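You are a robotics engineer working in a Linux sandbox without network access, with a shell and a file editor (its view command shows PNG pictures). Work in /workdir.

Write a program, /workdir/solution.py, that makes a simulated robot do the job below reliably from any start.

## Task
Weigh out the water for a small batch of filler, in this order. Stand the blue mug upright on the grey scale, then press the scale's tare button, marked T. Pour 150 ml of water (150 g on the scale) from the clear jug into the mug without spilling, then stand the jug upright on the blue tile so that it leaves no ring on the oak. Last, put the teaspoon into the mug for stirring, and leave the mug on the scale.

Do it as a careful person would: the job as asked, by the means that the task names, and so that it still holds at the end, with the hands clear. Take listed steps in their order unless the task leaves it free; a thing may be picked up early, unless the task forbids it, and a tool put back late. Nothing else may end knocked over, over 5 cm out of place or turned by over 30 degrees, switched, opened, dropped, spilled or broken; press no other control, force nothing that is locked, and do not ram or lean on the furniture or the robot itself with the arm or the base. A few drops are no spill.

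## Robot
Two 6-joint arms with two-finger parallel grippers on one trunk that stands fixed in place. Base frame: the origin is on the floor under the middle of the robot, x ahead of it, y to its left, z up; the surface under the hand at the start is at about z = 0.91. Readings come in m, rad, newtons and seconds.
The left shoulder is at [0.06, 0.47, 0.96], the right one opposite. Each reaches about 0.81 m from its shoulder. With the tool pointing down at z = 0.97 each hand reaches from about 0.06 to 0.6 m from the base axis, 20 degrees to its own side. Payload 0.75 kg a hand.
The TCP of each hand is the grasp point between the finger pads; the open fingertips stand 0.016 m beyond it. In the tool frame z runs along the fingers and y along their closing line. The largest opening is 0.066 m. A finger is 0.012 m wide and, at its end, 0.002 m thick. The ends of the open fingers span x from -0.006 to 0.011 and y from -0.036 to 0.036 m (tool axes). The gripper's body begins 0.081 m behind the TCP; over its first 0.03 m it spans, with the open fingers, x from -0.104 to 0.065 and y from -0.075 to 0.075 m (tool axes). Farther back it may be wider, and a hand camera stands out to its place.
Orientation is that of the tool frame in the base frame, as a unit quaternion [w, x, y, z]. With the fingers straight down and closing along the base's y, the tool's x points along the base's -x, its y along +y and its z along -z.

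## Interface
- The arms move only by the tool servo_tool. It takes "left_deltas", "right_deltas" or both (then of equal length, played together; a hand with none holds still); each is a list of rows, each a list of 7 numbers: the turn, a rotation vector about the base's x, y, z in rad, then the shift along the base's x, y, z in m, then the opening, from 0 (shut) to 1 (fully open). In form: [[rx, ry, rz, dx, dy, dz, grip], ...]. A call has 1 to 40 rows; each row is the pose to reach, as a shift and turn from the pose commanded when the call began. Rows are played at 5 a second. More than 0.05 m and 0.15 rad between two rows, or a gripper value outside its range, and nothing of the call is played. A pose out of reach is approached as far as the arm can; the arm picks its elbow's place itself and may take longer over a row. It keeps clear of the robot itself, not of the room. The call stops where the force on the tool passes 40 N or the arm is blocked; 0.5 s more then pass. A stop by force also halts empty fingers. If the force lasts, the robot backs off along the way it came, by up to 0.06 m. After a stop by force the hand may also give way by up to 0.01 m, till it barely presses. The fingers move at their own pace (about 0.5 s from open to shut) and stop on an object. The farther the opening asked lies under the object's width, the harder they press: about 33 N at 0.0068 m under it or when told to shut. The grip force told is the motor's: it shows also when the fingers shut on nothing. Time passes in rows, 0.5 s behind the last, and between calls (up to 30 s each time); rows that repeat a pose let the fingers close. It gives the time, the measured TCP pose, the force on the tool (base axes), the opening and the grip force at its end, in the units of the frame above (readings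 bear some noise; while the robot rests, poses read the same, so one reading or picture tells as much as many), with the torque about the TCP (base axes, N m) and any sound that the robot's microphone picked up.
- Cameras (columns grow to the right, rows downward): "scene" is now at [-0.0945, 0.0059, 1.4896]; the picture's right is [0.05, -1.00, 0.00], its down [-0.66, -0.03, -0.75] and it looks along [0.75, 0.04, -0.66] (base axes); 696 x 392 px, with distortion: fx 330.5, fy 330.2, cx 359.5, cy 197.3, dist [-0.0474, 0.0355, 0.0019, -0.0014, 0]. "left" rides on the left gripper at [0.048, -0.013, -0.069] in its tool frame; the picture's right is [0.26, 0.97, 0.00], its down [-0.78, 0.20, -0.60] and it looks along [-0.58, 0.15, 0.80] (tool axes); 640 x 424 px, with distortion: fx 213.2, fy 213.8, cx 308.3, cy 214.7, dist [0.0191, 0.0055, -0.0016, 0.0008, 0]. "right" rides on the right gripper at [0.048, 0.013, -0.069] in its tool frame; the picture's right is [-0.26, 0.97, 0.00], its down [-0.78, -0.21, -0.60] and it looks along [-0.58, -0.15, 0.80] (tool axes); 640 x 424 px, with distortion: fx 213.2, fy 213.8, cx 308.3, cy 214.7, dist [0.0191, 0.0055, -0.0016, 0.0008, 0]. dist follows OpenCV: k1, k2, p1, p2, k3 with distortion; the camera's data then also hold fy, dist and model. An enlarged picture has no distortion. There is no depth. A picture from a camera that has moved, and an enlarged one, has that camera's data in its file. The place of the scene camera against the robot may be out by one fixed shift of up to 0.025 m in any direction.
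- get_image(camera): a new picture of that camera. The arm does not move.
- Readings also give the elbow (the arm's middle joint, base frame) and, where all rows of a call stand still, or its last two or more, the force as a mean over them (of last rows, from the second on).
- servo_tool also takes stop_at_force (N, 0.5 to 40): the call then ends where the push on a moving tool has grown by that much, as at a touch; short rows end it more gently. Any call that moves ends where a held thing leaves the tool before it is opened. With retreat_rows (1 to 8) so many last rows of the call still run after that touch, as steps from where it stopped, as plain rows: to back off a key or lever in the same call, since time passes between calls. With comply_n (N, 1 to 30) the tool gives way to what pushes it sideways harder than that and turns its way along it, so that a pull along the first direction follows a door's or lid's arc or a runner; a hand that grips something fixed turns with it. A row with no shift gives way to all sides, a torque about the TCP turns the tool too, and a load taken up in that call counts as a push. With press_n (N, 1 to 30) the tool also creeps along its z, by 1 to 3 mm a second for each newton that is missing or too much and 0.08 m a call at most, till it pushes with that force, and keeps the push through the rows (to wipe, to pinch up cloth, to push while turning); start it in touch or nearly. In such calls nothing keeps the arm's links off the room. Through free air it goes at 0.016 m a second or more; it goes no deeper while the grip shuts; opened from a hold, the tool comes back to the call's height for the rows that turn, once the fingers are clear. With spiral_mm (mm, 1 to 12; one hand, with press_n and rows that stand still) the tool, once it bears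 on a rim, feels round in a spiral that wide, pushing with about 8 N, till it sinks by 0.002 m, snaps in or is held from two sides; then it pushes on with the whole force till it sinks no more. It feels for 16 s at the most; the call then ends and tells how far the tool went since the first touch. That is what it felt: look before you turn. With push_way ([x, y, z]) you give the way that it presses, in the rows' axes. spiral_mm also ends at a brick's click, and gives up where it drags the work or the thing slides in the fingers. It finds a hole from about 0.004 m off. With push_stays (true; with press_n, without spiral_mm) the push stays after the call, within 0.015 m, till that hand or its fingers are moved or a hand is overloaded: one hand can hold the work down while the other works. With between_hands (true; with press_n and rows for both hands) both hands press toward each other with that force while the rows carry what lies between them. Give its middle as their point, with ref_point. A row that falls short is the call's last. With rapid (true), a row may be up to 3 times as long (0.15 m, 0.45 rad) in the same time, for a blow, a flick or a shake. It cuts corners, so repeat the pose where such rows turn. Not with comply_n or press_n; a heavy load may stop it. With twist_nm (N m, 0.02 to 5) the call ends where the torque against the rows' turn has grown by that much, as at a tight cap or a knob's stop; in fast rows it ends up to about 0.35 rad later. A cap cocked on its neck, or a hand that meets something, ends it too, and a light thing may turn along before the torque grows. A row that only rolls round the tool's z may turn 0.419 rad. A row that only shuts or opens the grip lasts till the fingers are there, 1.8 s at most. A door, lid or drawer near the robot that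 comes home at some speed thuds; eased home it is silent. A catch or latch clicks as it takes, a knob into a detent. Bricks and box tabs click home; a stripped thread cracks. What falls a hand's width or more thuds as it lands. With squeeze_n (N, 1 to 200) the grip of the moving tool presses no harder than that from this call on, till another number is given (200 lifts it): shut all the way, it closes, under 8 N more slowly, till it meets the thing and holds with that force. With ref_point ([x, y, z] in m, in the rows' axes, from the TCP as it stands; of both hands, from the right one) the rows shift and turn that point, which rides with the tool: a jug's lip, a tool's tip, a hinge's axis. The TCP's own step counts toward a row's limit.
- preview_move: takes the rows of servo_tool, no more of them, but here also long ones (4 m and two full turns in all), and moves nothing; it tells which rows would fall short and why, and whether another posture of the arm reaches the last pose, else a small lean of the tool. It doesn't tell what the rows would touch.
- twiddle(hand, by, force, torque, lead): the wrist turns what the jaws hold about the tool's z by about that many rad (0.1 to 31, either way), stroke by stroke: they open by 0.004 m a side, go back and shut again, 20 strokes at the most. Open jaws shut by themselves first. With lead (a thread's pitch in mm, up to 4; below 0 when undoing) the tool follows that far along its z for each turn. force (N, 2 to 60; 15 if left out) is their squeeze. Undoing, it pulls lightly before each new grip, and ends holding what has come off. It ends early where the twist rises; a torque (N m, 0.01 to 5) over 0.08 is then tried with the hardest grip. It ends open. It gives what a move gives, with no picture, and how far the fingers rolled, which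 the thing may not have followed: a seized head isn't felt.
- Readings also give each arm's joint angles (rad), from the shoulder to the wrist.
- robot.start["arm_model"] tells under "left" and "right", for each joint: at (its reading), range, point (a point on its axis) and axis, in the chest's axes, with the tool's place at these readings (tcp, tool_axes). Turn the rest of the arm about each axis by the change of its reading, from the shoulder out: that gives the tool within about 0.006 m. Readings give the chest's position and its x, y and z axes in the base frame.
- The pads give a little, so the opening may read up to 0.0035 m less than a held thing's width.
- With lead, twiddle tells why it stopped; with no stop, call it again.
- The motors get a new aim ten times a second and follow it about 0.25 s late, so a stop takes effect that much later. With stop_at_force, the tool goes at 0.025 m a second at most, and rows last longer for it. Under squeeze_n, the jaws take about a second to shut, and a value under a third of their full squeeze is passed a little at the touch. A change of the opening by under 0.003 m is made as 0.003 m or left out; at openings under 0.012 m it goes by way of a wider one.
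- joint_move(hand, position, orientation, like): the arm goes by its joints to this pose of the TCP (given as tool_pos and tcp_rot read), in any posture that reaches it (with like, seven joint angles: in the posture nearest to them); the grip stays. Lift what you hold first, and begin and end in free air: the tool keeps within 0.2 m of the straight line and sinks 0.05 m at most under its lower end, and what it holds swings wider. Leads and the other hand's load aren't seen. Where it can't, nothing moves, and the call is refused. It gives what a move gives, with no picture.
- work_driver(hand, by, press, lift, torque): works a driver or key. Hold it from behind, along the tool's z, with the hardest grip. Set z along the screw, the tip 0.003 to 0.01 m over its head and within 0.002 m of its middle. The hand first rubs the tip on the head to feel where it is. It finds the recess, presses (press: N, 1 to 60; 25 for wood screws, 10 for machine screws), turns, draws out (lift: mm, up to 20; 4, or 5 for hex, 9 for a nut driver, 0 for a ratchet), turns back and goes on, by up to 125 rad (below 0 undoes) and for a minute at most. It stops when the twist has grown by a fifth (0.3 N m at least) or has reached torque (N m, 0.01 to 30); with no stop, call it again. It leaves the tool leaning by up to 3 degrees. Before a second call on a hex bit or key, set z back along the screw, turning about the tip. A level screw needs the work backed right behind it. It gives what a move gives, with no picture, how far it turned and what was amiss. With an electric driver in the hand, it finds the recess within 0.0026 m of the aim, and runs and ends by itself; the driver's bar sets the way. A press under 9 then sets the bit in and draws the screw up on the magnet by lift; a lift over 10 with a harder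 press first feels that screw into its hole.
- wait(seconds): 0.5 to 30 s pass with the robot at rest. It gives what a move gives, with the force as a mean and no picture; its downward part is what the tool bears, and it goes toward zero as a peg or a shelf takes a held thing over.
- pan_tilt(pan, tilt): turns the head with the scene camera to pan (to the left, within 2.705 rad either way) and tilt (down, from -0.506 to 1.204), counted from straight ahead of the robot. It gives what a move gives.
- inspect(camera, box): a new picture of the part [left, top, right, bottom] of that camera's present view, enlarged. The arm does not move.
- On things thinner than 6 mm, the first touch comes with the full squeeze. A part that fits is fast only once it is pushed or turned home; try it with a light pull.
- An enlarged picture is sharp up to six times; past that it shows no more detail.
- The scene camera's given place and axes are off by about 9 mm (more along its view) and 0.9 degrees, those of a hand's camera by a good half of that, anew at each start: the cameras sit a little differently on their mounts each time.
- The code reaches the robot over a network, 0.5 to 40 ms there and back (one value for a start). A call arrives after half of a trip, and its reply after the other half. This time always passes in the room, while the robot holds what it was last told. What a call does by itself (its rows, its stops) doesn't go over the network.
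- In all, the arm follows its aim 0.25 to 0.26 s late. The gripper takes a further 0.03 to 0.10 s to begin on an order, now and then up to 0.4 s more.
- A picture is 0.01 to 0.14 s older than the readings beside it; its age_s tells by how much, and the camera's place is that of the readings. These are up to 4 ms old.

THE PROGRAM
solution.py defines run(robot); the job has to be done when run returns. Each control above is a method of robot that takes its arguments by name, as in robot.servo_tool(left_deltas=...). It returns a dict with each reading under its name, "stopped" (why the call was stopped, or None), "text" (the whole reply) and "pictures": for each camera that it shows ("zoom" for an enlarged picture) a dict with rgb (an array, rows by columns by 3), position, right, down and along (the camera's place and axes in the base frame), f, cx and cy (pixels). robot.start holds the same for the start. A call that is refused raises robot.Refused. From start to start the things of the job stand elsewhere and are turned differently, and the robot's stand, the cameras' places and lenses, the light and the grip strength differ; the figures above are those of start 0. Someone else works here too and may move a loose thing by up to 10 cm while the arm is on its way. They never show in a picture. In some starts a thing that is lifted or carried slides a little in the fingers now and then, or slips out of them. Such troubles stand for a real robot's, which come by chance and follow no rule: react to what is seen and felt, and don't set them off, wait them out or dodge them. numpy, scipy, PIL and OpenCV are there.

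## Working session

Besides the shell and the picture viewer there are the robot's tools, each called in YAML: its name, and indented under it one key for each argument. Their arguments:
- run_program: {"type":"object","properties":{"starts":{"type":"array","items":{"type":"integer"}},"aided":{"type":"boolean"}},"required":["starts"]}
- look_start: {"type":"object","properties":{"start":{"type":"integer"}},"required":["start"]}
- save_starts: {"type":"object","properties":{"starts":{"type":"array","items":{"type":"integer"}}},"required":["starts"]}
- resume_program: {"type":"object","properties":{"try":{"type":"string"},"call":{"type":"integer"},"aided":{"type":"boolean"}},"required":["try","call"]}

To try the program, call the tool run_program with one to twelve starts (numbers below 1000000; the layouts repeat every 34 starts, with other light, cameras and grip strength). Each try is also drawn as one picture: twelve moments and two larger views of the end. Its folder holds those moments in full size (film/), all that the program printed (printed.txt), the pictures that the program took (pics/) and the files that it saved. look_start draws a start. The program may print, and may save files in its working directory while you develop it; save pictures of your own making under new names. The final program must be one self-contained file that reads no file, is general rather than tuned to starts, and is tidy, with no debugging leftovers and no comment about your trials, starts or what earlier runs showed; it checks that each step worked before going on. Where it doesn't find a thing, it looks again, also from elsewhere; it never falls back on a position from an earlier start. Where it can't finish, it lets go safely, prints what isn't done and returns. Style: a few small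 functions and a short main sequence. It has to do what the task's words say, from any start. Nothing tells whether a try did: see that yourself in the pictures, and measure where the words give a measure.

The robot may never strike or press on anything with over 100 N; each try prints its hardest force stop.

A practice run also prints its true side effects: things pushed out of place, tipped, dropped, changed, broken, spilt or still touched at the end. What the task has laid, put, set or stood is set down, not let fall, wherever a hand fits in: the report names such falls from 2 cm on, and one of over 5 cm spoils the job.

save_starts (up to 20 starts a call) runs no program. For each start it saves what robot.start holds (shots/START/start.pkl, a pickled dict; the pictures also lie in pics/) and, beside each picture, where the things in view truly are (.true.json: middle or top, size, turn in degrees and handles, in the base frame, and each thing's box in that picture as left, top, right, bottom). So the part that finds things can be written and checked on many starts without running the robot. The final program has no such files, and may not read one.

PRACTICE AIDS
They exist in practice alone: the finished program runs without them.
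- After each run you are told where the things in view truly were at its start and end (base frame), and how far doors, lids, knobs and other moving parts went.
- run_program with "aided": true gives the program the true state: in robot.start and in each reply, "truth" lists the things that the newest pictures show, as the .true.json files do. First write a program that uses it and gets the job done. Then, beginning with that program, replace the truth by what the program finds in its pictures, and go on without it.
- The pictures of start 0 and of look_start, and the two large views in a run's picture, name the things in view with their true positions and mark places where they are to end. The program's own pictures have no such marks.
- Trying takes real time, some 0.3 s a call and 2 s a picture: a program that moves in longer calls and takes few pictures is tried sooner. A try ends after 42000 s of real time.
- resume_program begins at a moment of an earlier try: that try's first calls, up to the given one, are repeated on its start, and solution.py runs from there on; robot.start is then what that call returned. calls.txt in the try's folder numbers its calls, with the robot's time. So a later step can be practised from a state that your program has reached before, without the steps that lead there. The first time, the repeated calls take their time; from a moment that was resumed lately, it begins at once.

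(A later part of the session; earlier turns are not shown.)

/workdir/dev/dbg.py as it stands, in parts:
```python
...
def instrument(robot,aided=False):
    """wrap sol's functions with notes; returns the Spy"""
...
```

```bash
cd /workdir && cat dev/test_pour.py | head -30; cat > solution.py <<'E'
import sys; sys.path.insert(0,'/workdir/dev')
import dbg, sol
def run(robot):
    sol.run(dbg.instrument(robot,'truth' in robot.start))
E
```

```text
import sys; sys.path.insert(0,'/workdir/dev')
from dbg import *
def run(robot):
    robot=Spy(robot); table=Table(robot); L,R=arms=[Arm(robot,s,table) for s in('left','right')]
    survey(table,arms); T=table.things; A=align(T,truths(robot)); shots=[]
    st=Arm.settle
    def settle(s,within=0.0015):
        m0=gap(s.reading(),links(s.side,s.goal)[2]); t=s.reply['time']; st(s,within); m=gap(s.reading(),links(s.side,s.goal)[2])
        if within<0.01: robot.note('      settle',1000*m0[:3],'->',1000*m[:3],'%.0fs'%(s.reply['time']-t),'sag',(1000*s.sag).round())
    Arm.settle=settle
    def disp(tag):
        v=table.zoom(put(T['scale'],DISPLAY+grid((-.04,.04),(-.03,.03),[0])),finest=1e4); shots.append((tag,v,T['scale']))
    for a in arms: calibrate(a)
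    for k in range(3):
        try:
            arm,grasp,opening,place=best(transfers(R,'mug','rim',mug_places(T['scale']),'scale'),'mug')
            take(arm,'mug',grasp,opening); break
        except Trouble as e:
            print(e); R.follow([backed(R.pose(R.goal),0.06)],within=0.02); R.park(); table.search('mug',table.zoom(grid(*zip(*WORKTOP), [TABLE, TABLE + 0.1])))
    compare(robot,A,'mug',arm.pose()@arm.hold,'lifted')
    checkpoint('lifted',table,(A,place)); set_down(arm,place); compare(robot,A,'mug',place,'placed'); arm.park(); disp('mug')
    arm,pose=best(presses(arms,T),'press'); arm.opening=0; arm.travel(backed(pose,0.05)); arm.look(); arm.follow([shift(z=0.012)@pose]); arm.look(); arm.follow([shift(z=0.006)@pose])
    for f in(0,2):
        arm.play([arm.joints_for(shift(z=-0.002)@pose)],f); b=[t for t in truths(robot).values() if 'button' in t['name']]
        print('push',f,1000*gap(pose,arm.pose()),arm.reply[arm.side+'_force'],b and b[0]['now'],[l for l in arm.reply['text'].split('\n') if 'sound' in l]); disp('push%d'%f)
    arm.follow([shift(z=0.02)@pose,backed(pose,0.07)],within=0.02); disp('rel'); arm.park(); disp('tared')
    checkpoint('tared',table,A); grasp,opening,_=grasps('jug','handle')[2]; take(L,'jug',grasp,opening); compare(robot,A,'jug',L.pose()@L.hold,'lifted')
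    way,lip=best(pours(L,L.hold),'pour'); print('way',way,lip)
    L.travel(pouring(T['mug'],way,lip,0)@inv(L.hold)); L.track()
    L.follow([pouring(T['mug'],way,lip,t)@inv(L.hold) for t in(0.2,0.4,0.6)]); compare(robot,A,'jug',L.pose()@L.hold,'before'); print(L.track()); compare(robot,A,'jug',L.pose()@L.hold,'after')
```

run_program:
  starts: [10,14]
  aided: true

```text
start 10: the program ran to its end; ended at 554 s after 594 calls; force stops 5, the hardest at 40 N; side effects: none; picture: runs/047_start10/film.png
truly, at the start (base frame, m): mug middle [0.521, -0.221, 0.957], turned -173.0 degrees; batch scale middle [0.542, -0.028, 0.919], turned -77.0 degrees; batch scale tare button middle [0.471, -0.101, 0.929], slid to -0.0 (shut 0.0, open 0.002); gauging jug middle [0.4, 0.346, 0.97], turned 105.0 degrees; navy wall tile middle [0.577, 0.346, 0.914], turned 73.0 degrees; teaspoon middle [0.306, 0.04, 0.917], turned 175.0 degrees
truly, at the end (base frame, m): mug middle [0.558, -0.042, 0.975], turned -105.0 degrees; batch scale middle [0.542, -0.028, 0.919], turned -77.0 degrees; batch scale tare button middle [0.471, -0.101, 0.929], slid to -0.0 (shut 0.0, open 0.002); gauging jug middle [0.58, 0.365, 0.978], turned 80.0 degrees; navy wall tile middle [0.577, 0.346, 0.914], turned 73.0 degrees; teaspoon middle [0.537, 0.137, 0.917], turned -131.0 degrees
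truly, parts that move: batch scale tare button slides from 0 (shut) to 2 (open) mm: -0 at the start, -0 to 2 on the way, -0 at the end
Trying to pour the water: the left arm was stopped in row 2 (left hand): the force on the tool passed its limit at 40 N (the readings are from after the stop); the commanded pose is now the measured one.
Trying to pour the water: the left arm was stopped in row 3 (left hand): the force on the tool passed its limit at 40 N (the readings are from after the stop); the commanded pose is now the measured one.
Trying to pour the water: the left arm was stopped in row 3 (left hand): the force on the tool passed its limit at 40 N (the readings are from after the stop); the commanded pose is now the measured one.
Trying to put the teaspoon into the mug: the spoon has slipped out of the left hand.
Trying to put the teaspoon into the mug: the left arm was stopped in row 1 (left hand): the force on the tool passed its limit at 40 N (the readings are from after the stop); the commanded pose is now the measured one.
Trying to put the teaspoon into the mug: the spoon has slipped out of the left hand.
Trying to put the teaspoon into the mug: there is no way to take the spoon.
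Trying to put the teaspoon into the mug: there is no way to take the spoon.
Trying to put the teaspoon into the mug: there is no way to take the spoon.
Trying to put the teaspoon into the mug: there is no way to take the spoon.
Trying to put the teaspoon into the mug: there is no way to take the spoon.
Not done: put the teaspoon into the mug

start 14: the program ran to its end; ended at 322 s after 336 calls; force stops 0; side effects: none; picture: runs/047_start14/film.png
truly, at the start (base frame, m): mug middle [0.375, -0.242, 0.957], turned -115.0 degrees; batch scale middle [0.526, -0.039, 0.919], turned 8.0 degrees; gauging jug middle [0.313, 0.162, 0.97], turned 150.0 degrees; navy wall tile middle [0.611, 0.272, 0.914], turned 88.0 degrees; teaspoon middle [0.383, -0.076, 0.917], turned -96.0 degrees
truly, at the end (base frame, m): mug middle [0.517, -0.03, 0.975], turned -154.0 degrees; batch scale middle [0.526, -0.039, 0.919], turned 8.0 degrees; batch scale tare button middle [0.592, -0.117, 0.929], slid to -0.0 (shut 0.0, open 0.002); gauging jug middle [0.59, 0.259, 0.978], turned -149.0 degrees; navy wall tile middle [0.611, 0.272, 0.914], turned 88.0 degrees; teaspoon middle [0.524, -0.002, 0.998], turned -59.0 degrees
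truly, parts that move: batch scale tare button slides from 0 (shut) to 2 (open) mm: -0 at the start, -0 to 2 on the way, -0 at the end
Trying to pour the water: the mug is no longer where it was.
Done, with 152 g of water in the mug.
```

```bash
cd /workdir && awk '/STEP pour/{f=1} f' runs/047_start10/log.txt | grep -v "inspect\|get_image\|locate\|match\|register\|update" | cut -c1-140 | head -75
```

```text
   == STEP pour the water wall 187 cpu 16
   CHECKPOINT pour 101
   >> take jug
104 servo_tool t133.7 l n36 p[ 309.   391.  1046.2] F[  7.8 -10.5   5.5] w33.9
   -- spin jug (434 320 910 y104 t0) (434 320 910 y104 t0)
107 servo_tool t136.4 l n7 p[ 355.9  391.2 1005.2] F[-6.3  0.   3.6] w33.9
108 servo_tool t137.1 l n1 p[ 358.6  390.7 1008. ] F[-10.1   4.1  -4.6] w33.9
111 servo_tool t139.1 l n4 p[392.  393.7 988. ] F[-12.1   3.3   0.3] w33.9
114 servo_tool t140.6 l n1 p[393.2 393.8 988. ] F[-9.7  3.8 -0.5] w8.8
115 servo_tool t141.7 l n3 p[ 396.4  394.7 1016.3] F[  0.9  -3.5 -13.2] w8.0 H[ 18 -45  13] t7 f926
116 servo_tool t142.4 l n1 p[ 392.9  395.6 1012.4] F[3.3 2.2 3.5] w8.0 H[ 18 -45  13] t6 f923
117 servo_tool t143.2 l n1 p[ 392.5  395.  1009.4] F[-0.6 -2.6  4.7] w8.0 H[ 17 -46  13] t7 f920
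   -- track 13 (421 324 930 y104 t8) ERR [-4.7  1.5  4.6] yaw 105 tilt 7
122 servo_tool t146.8 l n3 p[ 415.8  359.  1015.6] F[-11.2  11.   -3.7] w8.0 H[ 18 -45  13] t7 f926
123 servo_tool t147.9 l n3 p[ 438.3  323.9 1015. ] F[-9.2 10.7 -3.2] w8.0 H[ 18 -45  13] t6 f927
124 servo_tool t149.0 l n3 p[ 461.2  289.7 1014.1] F[-9.8 11.7 -2.1] w8.0 H[ 18 -45  13] t5 f927
125 servo_tool t150.1 l n3 p[ 484.6  254.5 1013. ] F[-11.4  12.1  -3.7] w8.0 H[ 18 -44  14] t7 f924
126 servo_tool t151.2 l n3 p[ 508.8  219.  1011.3] F[-10.5  12.9  -3.7] w8.0 H[ 18 -43  15] t7 f924
127 servo_tool t152.3 l n3 p[ 543.2  194.8 1013.7] F[-14.1  10.2  -1.9] w8.0 H[ 17 -43  14] t5 f929
128 servo_tool t153.4 l n3 p[ 578.4  170.2 1045.9] F[-15.6   9.4  -1.7] w8.0 H[ 17 -42  13] t4 f963
129 servo_tool t154.5 l n3 p[ 615.3  147.3 1095.1] F[-17.5  13.5  -5.9] w8.0 H[ 19 -44  11] t3 f1012
130 servo_tool t155.7 l n3 p[ 652.5  125.9 1118.4] F[-25.7  11.5 -11.2] w8.0 H[ 19 -46  10] t2 f1038
131 servo_tool t156.8 l n3 p[ 688.1  103.3 1040.9] F[-26.2   7.8  -2.3] w8.0 H[ 17 -46   9] t2 f962
132 servo_tool t157.6 l n1 p[ 685.    99.8 1036.9] F[-23.3   9.1  -2.7] w8.0 H[ 18 -46   9] t2 f957
   -- track 9 (663 34 962 y57 t2) ERR [-1.4 -0.7  3.4] yaw 58 tilt 3
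138 servo_tool t160.8 l n3 p[ 682.    95.9 1024.5] F[ 34.6 -12.8  -9.4] w8.0 H[ 18 -46   9] t7 f934
139 servo_tool t161.7 l n3 p[ 680.2   95.6 1019.1] F[-16.5   6.7  -3.3] w8.0 H[ 18 -46   9] t8 f927 STOP stopped in row 2 (left hand): the f
140 servo_tool t162.8 l n3 p[ 683.6   98.  1029.2] F[ 20.7 -10.3 -16.1] w8.0 H[ 18 -46   9] t6 f941
141 servo_tool t163.9 l n3 p[ 684.5   99.9 1037. ] F[-7.7  0.9 -9.4] w8.0 H[ 17 -46   9] t2 f957
142 servo_tool t164.7 l n1 p[ 685.1  100.7 1040.4] F[ 1.4 -2.6 -6.3] w8.0 H[ 17 -46   8] t0 f965
   >> recover
   >> put_back
   -- track 4 (666 32 968 y56 t2) ERR [ 0.3 -1.3  1.5] yaw 58 tilt 0
   >> set_down
146 servo_tool t168.5 l n3 p[ 678.2  104.7 1014.4] F[-16.6   4.4  -3.8] w8.0 H[ 17 -46   7] t1 f939 STOP stopped in row 3 (left hand): the f
   >> recover
   >> put_back
   -- track 6 (661 36 944 y58 t2) ERR [ 1.  -1.4  1.2] yaw 59 tilt 1
   >> set_down
150 servo_tool t171.9 l n3 p[ 694.3  127.4 1050.9] F[ 32.7 -12.3  -3. ] w8.0 H[ 18 -46   8] t1 f974
151 servo_tool t173.0 l n3 p[ 705.1  158.4 1051.5] F[ 29.8 -14.7  -2.7] w8.0 H[ 18 -45   9] t1 f973
152 servo_tool t174.1 l n3 p[ 714.7  191.7 1034.3] F[15.8 -9.6 -4.2] w8.0 H[ 19 -44  11] t1 f956
153 servo_tool t175.2 l n3 p[ 700.2  200.  1005.3] F[-15.2   9.9   1. ] w8.0 H[ 18 -43  10] t2 f924 STOP stopped in row 3 (left hand): the f
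   >> recover
   >> put_back
   -- track 2 (715 123 931 y84 t3) ERR [ 0.1  0.7 -0.1] yaw 86 tilt 2
   >> set_down
157 servo_tool t178.1 l n3 p[ 667.8  206.5 1016.8] F[ 22.4 -10.8 -10. ] w8.0 H[ 17 -42  12] t1 f939
158 servo_tool t179.4 l n3 p[ 625.2  211.9 1020.5] F[19.2 -8.9 -8.8] w8.0 H[ 17 -42  13] t5 f938
159 servo_tool t180.5 l n3 p[ 582.7  216.  1023.6] F[ 18.5 -12.1  -7.7] w8.0 H[ 18 -42  14] t4 f941
160 servo_tool t181.7 l n3 p[ 540.2  219.9 1027.6] F[ 16.7 -11.2  -6.6] w8.0 H[ 18 -42  14] t4 f945
161 servo_tool t182.9 l n3 p[ 503.   236.3 1030.3] F[ 14.7 -12.9  -5.5] w8.0 H[ 18 -43  14] t3 f949
162 servo_tool t184.0 l n3 p[ 477.8  270.2 1031.8] F[ 14.5 -12.2  -6. ] w8.0 H[ 18 -43  14] t3 f950
163 servo_tool t185.1 l n3 p[ 452.9  305.5 1034.3] F[ 12.5 -11.5  -5.2] w8.0 H[ 17 -43  14] t2 f954
164 servo_tool t186.3 l n3 p[ 428.3  342.5 1036. ] F[ 12.1 -11.7  -5.5] w8.0 H[ 18 -44  13] t1 f957
165 servo_tool t187.4 l n3 p[ 403.6  376.6 1035.9] F[ 11.8 -11.7  -6.9] w8.0 H[ 18 -44  13] t2 f956
166 servo_tool t188.1 l n1 p[ 396.   387.4 1033.9] F[ 11.8 -11.4  -5.3] w8.0 H[ 18 -44  13] t1 f954
167 servo_tool t188.8 l n1 p[ 386.4  391.4 1011.6] F[-0.5 -3.7  2.5] w8.0 H[ 19 -44  13] t5 f927
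168 servo_tool t189.6 l n1 p[ 385.4  390.2 1007.3] F[1.9 1.  5.7] w8.0 H[ 18 -44  13] t5 f922
   -- track 15 (420 320 927 y106 t7) ERR [-1.2  2.5  1.9] yaw 107 tilt 5
172 servo_tool t192.4 l n3 p[ 387.9  390.5 1011.7] F[-0.4  0.4  6.1] w8.0 H[ 18 -44  14] t1 f934
173 servo_tool t193.3 l n1 p[ 388.8  390.3 1007.5] F[-0.3 -0.6  6.8] w8.0 H[ 17 -43  14] t2 f930
174 servo_tool t194.3 l n2 p[ 388.   391.4 1001.6] F[1.1 0.2 7.3] w8.0 H[ 18 -43  14] t2 f924
175 servo_tool t195.0 l n1 p[ 390.9  390.9 1000.4] F[-11.1   5.8   0.8] w8.0 H[ 17 -44  13] t3 f922
176 servo_tool t195.7 l n1 p[389.8 392.4 992.9] F[1.4 1.4 6.7] w8.0 H[ 17 -43  13] t3 f915
177 servo_tool t196.4 l n1 p[389.4 392.5 988.5] F[ 1.3 -0.1  7.9] w8.0 H[ 17 -43  14] t3 f911
178 servo_tool t197.1 l n1 p[390.  393.1 986.4] F[1.3 1.7 8.8] w8.0 H[ 17 -43  14] t3 f909
179 servo_tool t197.8 l n1 p[390.3 392.9 985.5] F[ 1.2 -1.1  8.8] w8.0 H[ 17 -44  13] t2 f908
   -- descend [ -0.8   0.9  -1.1 -21.4 -17.1   2. ]
   >> release
180 servo_tool t199.1 l n1 p[386.9 393.4 978.5] F[ 6.5 -5.5  2. ] w33.9
181 servo_tool t201.2 l n8 p[ 332.5  371.4 1034.6] F[ 9.3 -5.5 -5.7] w33.9
182 servo_tool t202.0 l n1 p[ 329.   370.8 1034.2] F[ 7.1 -8.1 -5.7] w33.9
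183 servo_tool t202.7 l n1 p[ 328.8  372.2 1034.2] F[  2.4 -11.4  -4.6] w33.9
184 servo_tool t203.4 l n1 p[ 329.2  371.8 1034.7] F[-1.5  5.9  5.7] w33.9
```

View /workdir/runs/047_start10/film.png

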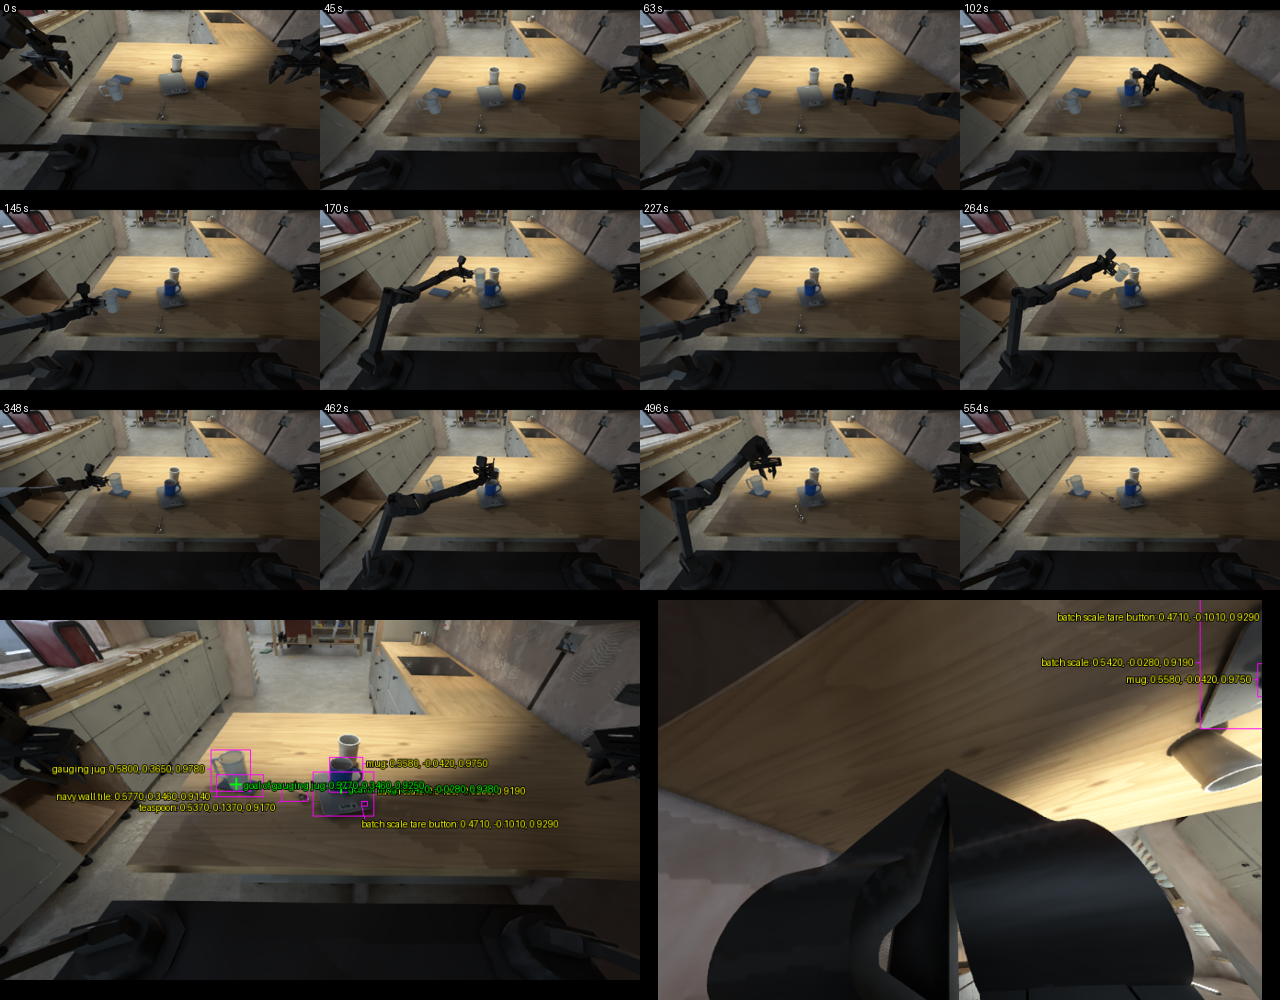

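```bash
cd /workdir; ls; wc -l parts/*.py; cat parts/p1.py
```

```text
dev
parts
pics
runs
shots
solution.py
start0
  118 parts/p1.py
  218 parts/p2.py
  244 parts/p3.py
  182 parts/p4.py
  293 parts/p5.py
  229 parts/p6.py
  401 parts/p7.py
 1685 total
"""Weigh out the water for a batch of filler.

The head camera maps the table, each hand's camera tells where that hand truly is in the map, and
every move is planned against the map. The pour is steered by reading the scale's display.
Poses are 4x4 matrices; a thing's frame stands at its foot, with x along its handle or length.
"""
import time
from collections import namedtuple
from contextlib import suppress
from itertools import islice, product

import cv2
import numpy as np
from scipy.linalg import block_diag
from scipy.spatial.transform import Rotation

TARGET = 150  # grams of water
TILT_STEP = 0.026  # rad by which the jug is tilted between two readings
EBB = 11  # grams a second that go on flowing while the jug is held still
AFTERFLOW = 6.5  # grams that arrive while it is tipped back
TABLE = 0.91
TURN = 2 * np.pi
RADIUS = dict(mug=0.039, jug=0.0425, cup=0.0435)
HEIGHT = dict(mug=0.095, jug=0.12, cup=0.113, scale=0.018, tile=0.008, spoon=0.014)
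HALF = dict(scale=(0.085, 0.11), tile=(0.075, 0.0375), spoon=(0.07, 0.015))
BASE = dict(mug='scale', jug='tile', spoon='scale')
WEIGHT = dict(mug=2.9, jug=3.5, spoon=0.2)
BUTTON = np.array([0.055, -0.086, 0.021])
DISPLAY = np.array([0.0, -0.085, 0.018])


class Trouble(Exception):
    """A step can't be finished."""


class Stopped(Trouble):
    """The robot has cut a move short."""


class Slid(Trouble):
    """The load has moved in the fingers."""


# ------------------------------------------------------------------------------------- geometry

def rot(axis, angle):
    """The pose turned about x, y or z."""
    i, j = dict(x=(1, 2), y=(2, 0), z=(0, 1))[axis]
    pose = np.eye(4)
    pose[i, i] = pose[j, j] = np.cos(angle)
    pose[j, i], pose[i, j] = np.sin(angle), -np.sin(angle)
    return pose


def shift(x=0.0, y=0.0, z=0.0):
    pose = np.eye(4)
    pose[:3, 3] = x, y, z
    return pose


def inv(pose):
    return np.linalg.inv(pose)


def flat(x, y, yaw, z=TABLE):
    return shift(x, y, z) @ rot('z', yaw)


def heading(vector):
    return np.arctan2(vector[1], vector[0])


def put(pose, points):
    return np.asarray(points) @ pose[:3, :3].T + pose[:3, 3]


def nudge(pose, step):
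    """The pose shifted by step[:3] and turned about its own origin by step[3:], in base axes."""
    moved = shift(*(pose[:3, 3] + step[:3]))
    moved[:3, :3] = cv2.Rodrigues(np.array(step[3:6], float))[0] @ pose[:3, :3]
    return moved


def gap(start, end):
    """The step that nudges start into end."""
    turn = Rotation.from_matrix(end[:3, :3] @ start[:3, :3].T)
    return np.r_[end[:3, 3] - start[:3, 3], turn.as_rotvec()]


def size(vector):
    return np.linalg.norm(vector, axis=-1)


def arc(radius, z, count, first=0.0, last=TURN):
    angles = np.linspace(first, last, count)
    return np.c_[radius * np.cos(angles), radius * np.sin(angles), np.full(count, z)]


def grid(*axes):
    return np.array(list(product(*axes)), float)


def through(corners, step):
    """Evenly spaced points on the polyline through the corners."""
    corners = np.asarray(corners, float)
    run = np.r_[0, np.cumsum(size(np.diff(corners, axis=0)))]
    marks = np.linspace(0, run[-1], max(2, round(run[-1] / step) + 1))
    return np.stack([np.interp(marks, run, column) for column in corners.T], 1)


def outline(length, width, corner, z, step):
    """A rectangle with rounded corners, counter-clockwise."""
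    bends = [arc(corner, z, 5, k * TURN / 4, (k + 1) * TURN / 4)
             + [sx * (length / 2 - corner), sy * (width / 2 - corner), 0]
             for k, (sx, sy) in enumerate([(1, 1), (-1, 1), (-1, -1), (1, -1)])]
    return through(np.vstack(bends + [bends[0][:1]]), step)
```

```bash
cd /workdir; cat parts/p6.py
```

```text
# ------------------------------------------------------------------------------------- planning
# An option is a triple of margin (m of room and reach to spare), merit and plan.

def best(options, what):
    """The plan with the highest score among those that have a margin at all."""
    margin, _, plan = top(options)
    if margin < 0:
        raise Trouble(f'there is no way to {what}')
    return plan


def top(options):
    """The option with the highest score. Beyond 0.018 m more margin counts less."""
    return max((option for option in options if option[0] > 0.002), default=(-1, 0, None),
               key=lambda option: option[0] + option[1] - 0.5 * max(option[0] - 0.018, 0))


# The tool's pose in the thing's frame, the opening to come with, and 1 to come in from above or 0 to come straight.
Grasp = namedtuple('Grasp', 'pose opening climb')


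def grasps(name, kind):
    """Ways to hold a thing, with their merits."""
    if kind == 'loop':
        # With one finger through its handle, the full jug can't swing down.
        return [(Grasp(tool((0.0785, 0, 0.076), side * (np.pi / 2 + skew), pitch) @ shift(z=0.016), 0.034, 0),
                 -0.03 * (pitch - 0.5) ** 2 - 0.01 * abs(skew - 0.15))
                for side, skew, pitch in grid((-1, 1), (0.15, 0.35), (0.35, 0.2, 0.5, 0.7))]
    if kind == 'handle':
        # The fingers hold best where they cross the handle's upper corner.
        return [(Grasp(tool((0.044, 0, 0.072 - 0.023 * np.tan(pitch)), np.pi, pitch), 0.06, 1), -0.004 - 0.14 * (pitch - 0.75) ** 2)
                for pitch in (0.6, 0.75, 0.9)]
    if kind == 'stem':
        return [(Grasp(tool((-0.03, 0, 0.001), turn, pitch), 0.03, 1), -0.02 * abs(pitch - 1.5))
                for turn, pitch in grid((0, np.pi), (1.0, 1.2, 1.4, 1.57, 1.75))]
    # Only a flat hand reaches a far rim, and it can't dip in as deep.
    pitches = (0.9, 1.05, 1.2, 1.45) if kind == 'rim' else (0.4, 0.52, 0.64, 0.75)
    depths = np.interp(pitches, [0.4, 0.75], [0.008, 0.022])
    return [(Grasp(rot('z', angle) @ tool((0.0365, way * depth / 2 / np.tan(pitch), HEIGHT[name] - depth), way * np.pi / 2, pitch),
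                   0.03, 1), -0.2 * min(pitch - 1.25, 0) ** 2)
            for angle, way, (pitch, depth) in product(np.linspace(1.25, TURN - 1.25, 13), (-1, 1), zip(pitches, depths))]


def backed(pose, distance, climb=1):
    """The pose from which the tool comes in: back along its fingers and, with climb, as far up."""
    way = np.array([0, 0, climb]) - pose[:3, 2]
    return shift(*(distance * way / size(way))) @ pose


def hover(pose):
    """The pose from which the hand's camera has a good look at what the tool is to meet."""
    return shift(z=0.012) @ pose @ shift(z=-0.095)


def outward(arm, pose):
    return heading(pose[:3, 3] - SHOULDER[arm.side])


def facing(arm, pose, hold):
    """The yaw of a thing at this pose with which the hand that holds it points straight out from its shoulder."""
    return outward(arm, pose) - heading(hold[2])


def pick_room(arm, name, place, grasp):
    pose, things = place @ grasp.pose, {**arm.table.things, name: place}
    touched = (name, 'table', 'scale') if place[2, 3] > TABLE + 0.012 else (name, 'table')
    poses = [pose, backed(pose, 0.035, grasp.climb), hover(pose), shift(z=0.028) @ pose]
    return arm.room(poses, things, grasp.opening, touched)


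def grips(arms, name, kinds, uses):
    """Options to take a thing so that each use, which gives options for an arm and a hold, has room too."""
    for arm, kind in product(arms, kinds):
        for grasp, merit in grasps(name, kind):
            margin = pick_room(arm, name, arm.table.things[name], grasp)
            for use in uses if margin > 0.002 else ():
                later, worth, _ = top(use(arm, inv(grasp.pose)))
                margin, merit = min(margin, later), merit + worth
            yield margin, merit, (arm, grasp)


def placings(arm, name, hold, places, support):
    """Options to stand a vessel at one of these places, each a pair of pose and merit."""
    things = arm.table.things
    start = arm.pose() if arm.load else things[name] @ inv(hold)
    for place, merit in places:
        pose = place @ inv(hold)
        sweep = abs(gap(start, pose)[5])
        if sweep < 2.6 and arm.ease([pose]) > 0.002:
            way = [start] + between(start, shift(z=0.03) @ pose, 0.2, 0.5)
            if np.abs(np.diff([solve(arm.side, pose) for pose in way], axis=0)).max() < 1.5:
                margin = arm.room([pose, shift(z=0.028) @ pose], things, 0.03, (support, 'table'), name, hold)
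                yield min(margin, arm.ease(way[1:])), merit - 0.002 * sweep, place


def scale_places(arm, hold):
    """Options to stand the mug on the scale: near its middle, in reach of both arms, the handle off the controls."""
    scale = arm.table.things['scale']

    def cost(spot, weight=0):
        left, right = (size((put(scale, spot) - SHOULDER[side])[:2]) for side in ('left', 'right'))
        return size(spot[:2] - [0, 0.012]) + 4 * max(left - 0.73, 0) + weight * max(right - 0.63, 0)

    def merit(place):
        off_controls = size(put(place, [0.07, 0, 0]) - np.array([BUTTON, DISPLAY])).min()
        return 0.2 * min(off_controls - 0.1, 0) - 0.15 * cost(place[:3, 3])

    spots = grid(np.arange(-6, 7) * 0.007, np.arange(-4, 8) * 0.007, [HEIGHT['scale']])
    spots = spots[size(spots - BUTTON) > 0.085]
    spots = {tuple(min(spots, key=lambda spot: cost(spot, weight))) for weight in (0, 3)}
    places = [shift(*spot) @ rot('z', yaw) for spot in spots for yaw in np.arange(0, TURN, TURN / 24)]
    return placings(arm, 'mug', hold, [(scale @ place, merit(place)) for place in places], 'scale')


def tile_places(arm, hold):
    """Options to stand the jug on the tile."""
    tile = arm.table.things['tile']
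    places = [(flat(*put(tile, [along, 0, 0])[:2], facing(arm, tile, hold) + swing, TABLE + HEIGHT['tile']),
               -0.3 * abs(along) - 0.005 * abs(swing)) for along, swing in grid(np.arange(-2, 3) * 0.012, np.arange(-5, 6) * 0.2)]
    return placings(arm, 'jug', hold, places, 'tile')


def handy_places(arm, name, grasp):
    """Places near a vessel's own, with merits, the best first: where this grasp is easy, else nearer."""
    pose, places = arm.table.things[name], []
    for pull, aside, swing in grid((-0.025, 0, 0.03, 0.07, 0.12), (-0.03, 0, 0.03), np.arange(-12, 13) * 0.25):
        spot = put(flat(*pose[:2, 3], outward(arm, pose)), [-pull, aside, 0])[:2]
        place = flat(*spot, facing(arm, pose, inv(grasp.pose)) + swing, pose[2, 3])
        room, far = pick_room(arm, name, place, grasp), max(size(spot - SHOULDER[arm.side][:2]) - 0.66, 0)
        if spot[0] > WORKTOP[0][0] + 0.07:
            places.append((place, max(room, -0.02) - 0.004 * abs(swing) - 0.1 * np.hypot(pull, aside) - 0.5 * far))
    return sorted(places, key=lambda entry: -entry[1])


def presses(arms, things):
    """Options to press the tare button with the lowest corner of the shut fingers."""
    button = things['scale'] @ shift(*BUTTON)
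    for arm, swing, pitch, roll in product(arms, np.arange(-4, 5) * 0.3, np.arange(0.65, 1.6, 0.13), (0, -0.7, 0.7)):
        pose = tool(button[:3, 3], outward(arm, button) + swing, pitch, roll)
        pose = pose @ shift(*(np.tanh(4 * pose[2, :2]) * [0.004, 0.002]))
        margin = arm.room([pose, backed(pose, 0.05)], things, 0, ('scale', 'table'))
        yield margin, 0.012 * pitch - 0.003 * abs(roll), (arm, pose)


def pouring(arm, way, lip, tilt):
    """The jug's pose, tilted toward the heading way over the part of its rim at the angle lip from its handle."""
    mug = arm.table.things['mug']
    toward = SHOULDER[arm.side][:2] - mug[:2, 3]
    aim = mug[:2, 3] + toward / size(toward) * np.clip(size(toward) - 0.78, 0, 0.007)
    back = np.interp(tilt, [0, 0.6, 0.85], [0.062, 0.017, 0.003])
    steep = max(tilt, 0.6)
    over = (0.016 + (RADIUS['mug'] - min(back, 0.017)) * np.cos(steep)) / np.sin(steep)
    return (flat(*aim, way, mug[2, 3] + HEIGHT['mug'] + over) @ shift(-back) @ rot('y', tilt)
            @ shift(-0.039, 0, -HEIGHT['jug']) @ rot('z', -lip))


def pour_poses(arm, way, lip, hold):
    return [pouring(arm, way, lip, tilt) @ inv(hold) for tilt in (0, 0.3, 0.6, 0.85, 1.1, 1.4)]


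def apart(balls, others):
    return (size(balls[:, None, :3] - others[:, :3]) - balls[:, 3:] - others[:, 3]).min()


def swept(arm, hold, poses):
    """Balls round an arm and the jug in its hand, over these poses of the tool."""
    jug = [np.c_[put(pose @ hold, grid([0], [0], (0.02, 0.06, 0.1))), np.full(3, 0.047)] for pose in poses]
    return np.vstack(jug + [arm.balls(pose, 0.01) for pose in poses])


def sight(things, camera, balls):
    """By how much, up to 0.015 m, the lines from a camera to the display pass the things and these balls."""
    points = np.linspace(display_corners(things['scale']), camera[:3, 3], 50).reshape(-1, 3)
    lines = np.c_[points, np.zeros(len(points))]
    return min(clearance(lines, without(things, 'scale', 'jug')), apart(lines, balls), 0.015)


def pours(arm, hold):
    """Options to pour from the jug: way, lip, and whether the head camera sees the display meanwhile."""
    things = arm.table.things
    for swing, lip in grid(np.arange(-6, 7) * 0.2, np.pi + np.arange(-2, 3) * 0.25):
        way = facing(arm, things['mug'], hold) + swing + lip
        poses = pour_poses(arm, way, lip, hold)
        if arm.ease(poses) > 0.002 and np.abs(np.diff([solve(arm.side, pose) for pose in poses], axis=0)).max() < 1.0:
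            jug = np.vstack([put(pose @ hold, SKIN['jug']) for pose in poses])
            if clearance(np.c_[jug, np.zeros(len(jug))], dict(mug=things['mug'])) > 0.009:
                seen = max(sight(things, arm.table.wide.camera, swept(arm, hold, poses[2:])), 0)
                merit = 2 * seen - 0.02 * abs(lip - np.pi) - 0.003 * abs(swing)
                yield arm.room(poses, things, 0.01, ('mug',), 'jug', hold), merit, (way, lip, seen > 0.005)


def lookouts(arm, busy):
    """Options to watch the scale's display with a free hand, clear of the balls that the other one sweeps."""
    things = arm.table.things
    display = things['scale'] @ shift(*DISPLAY)
    for swing, pitch, distance in grid(np.arange(-4, 5) * 0.3, (0.6, 0.8, 1.0, 1.2), (0.17, 0.22, 0.28)):
        pose = tool(display[:3, 3], outward(arm, display) + swing, pitch) @ shift(z=-distance)
        if arm.ease([pose]) > 0.002:
            margin = min(arm.room([pose], things, WIDEST), apart(arm.balls(pose, WIDEST), busy) - 0.02)
            merit = 3 * sight(things, pose @ arm.mount, busy) - 0.02 * arm.table.blind(pose @ arm.mount)
            yield margin, merit - 0.003 * abs(swing) - 0.01 * abs(pitch - 0.9), pose


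def watched_pours(arm):
    """Options to pour from the jug as it is held: way, lip and, if the other hand must watch, what it has to avoid."""
    table = arm.table
    for margin, merit, (way, lip, seen) in pours(arm, arm.hold):
        if seen and not table.blind(table.wide.camera):
            yield margin, merit + 0.05, (way, lip, None)
        elif margin > 0.002:
            busy = swept(arm, arm.hold, pour_poses(arm, way, lip, arm.hold) + [arm.pose()])
            room, worth, _ = top(lookouts(arm.other(), busy))
            yield margin, merit + max(room + worth, 0) / 2, (way, lip, busy if room > 0 else None)


def dips(arm, hold):
    """Options to hold the spoon upright in the mug, its bowl just over the bottom."""
    things = arm.table.things
    mug = things['mug']
    for swing, lean in grid(np.arange(-4, 5) * 0.25, (-0.24, -0.12, 0, 0.12, 0.24)):
        spoon = (flat(*mug[:2, 3], outward(arm, mug) + swing, mug[2, 3] + 0.055) @ rot('y', np.pi / 2 + lean)
                 @ rot('x', np.pi) @ shift(-0.03, 0, -0.008))
        pose = spoon @ inv(hold)
        poses = [pose, shift(z=0.05) @ pose, shift(z=0.11) @ pose, backed(pose, 0.05)]
        fingers = clearance(arm.balls(pose, 0.02)[:8], dict(mug=mug))
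        margin = min(arm.room(poses, things, 0.02, ('mug', 'scale'), 'spoon', hold), fingers + 0.01)
        yield margin, -0.003 * abs(swing) - 0.01 * abs(lean), pose
```

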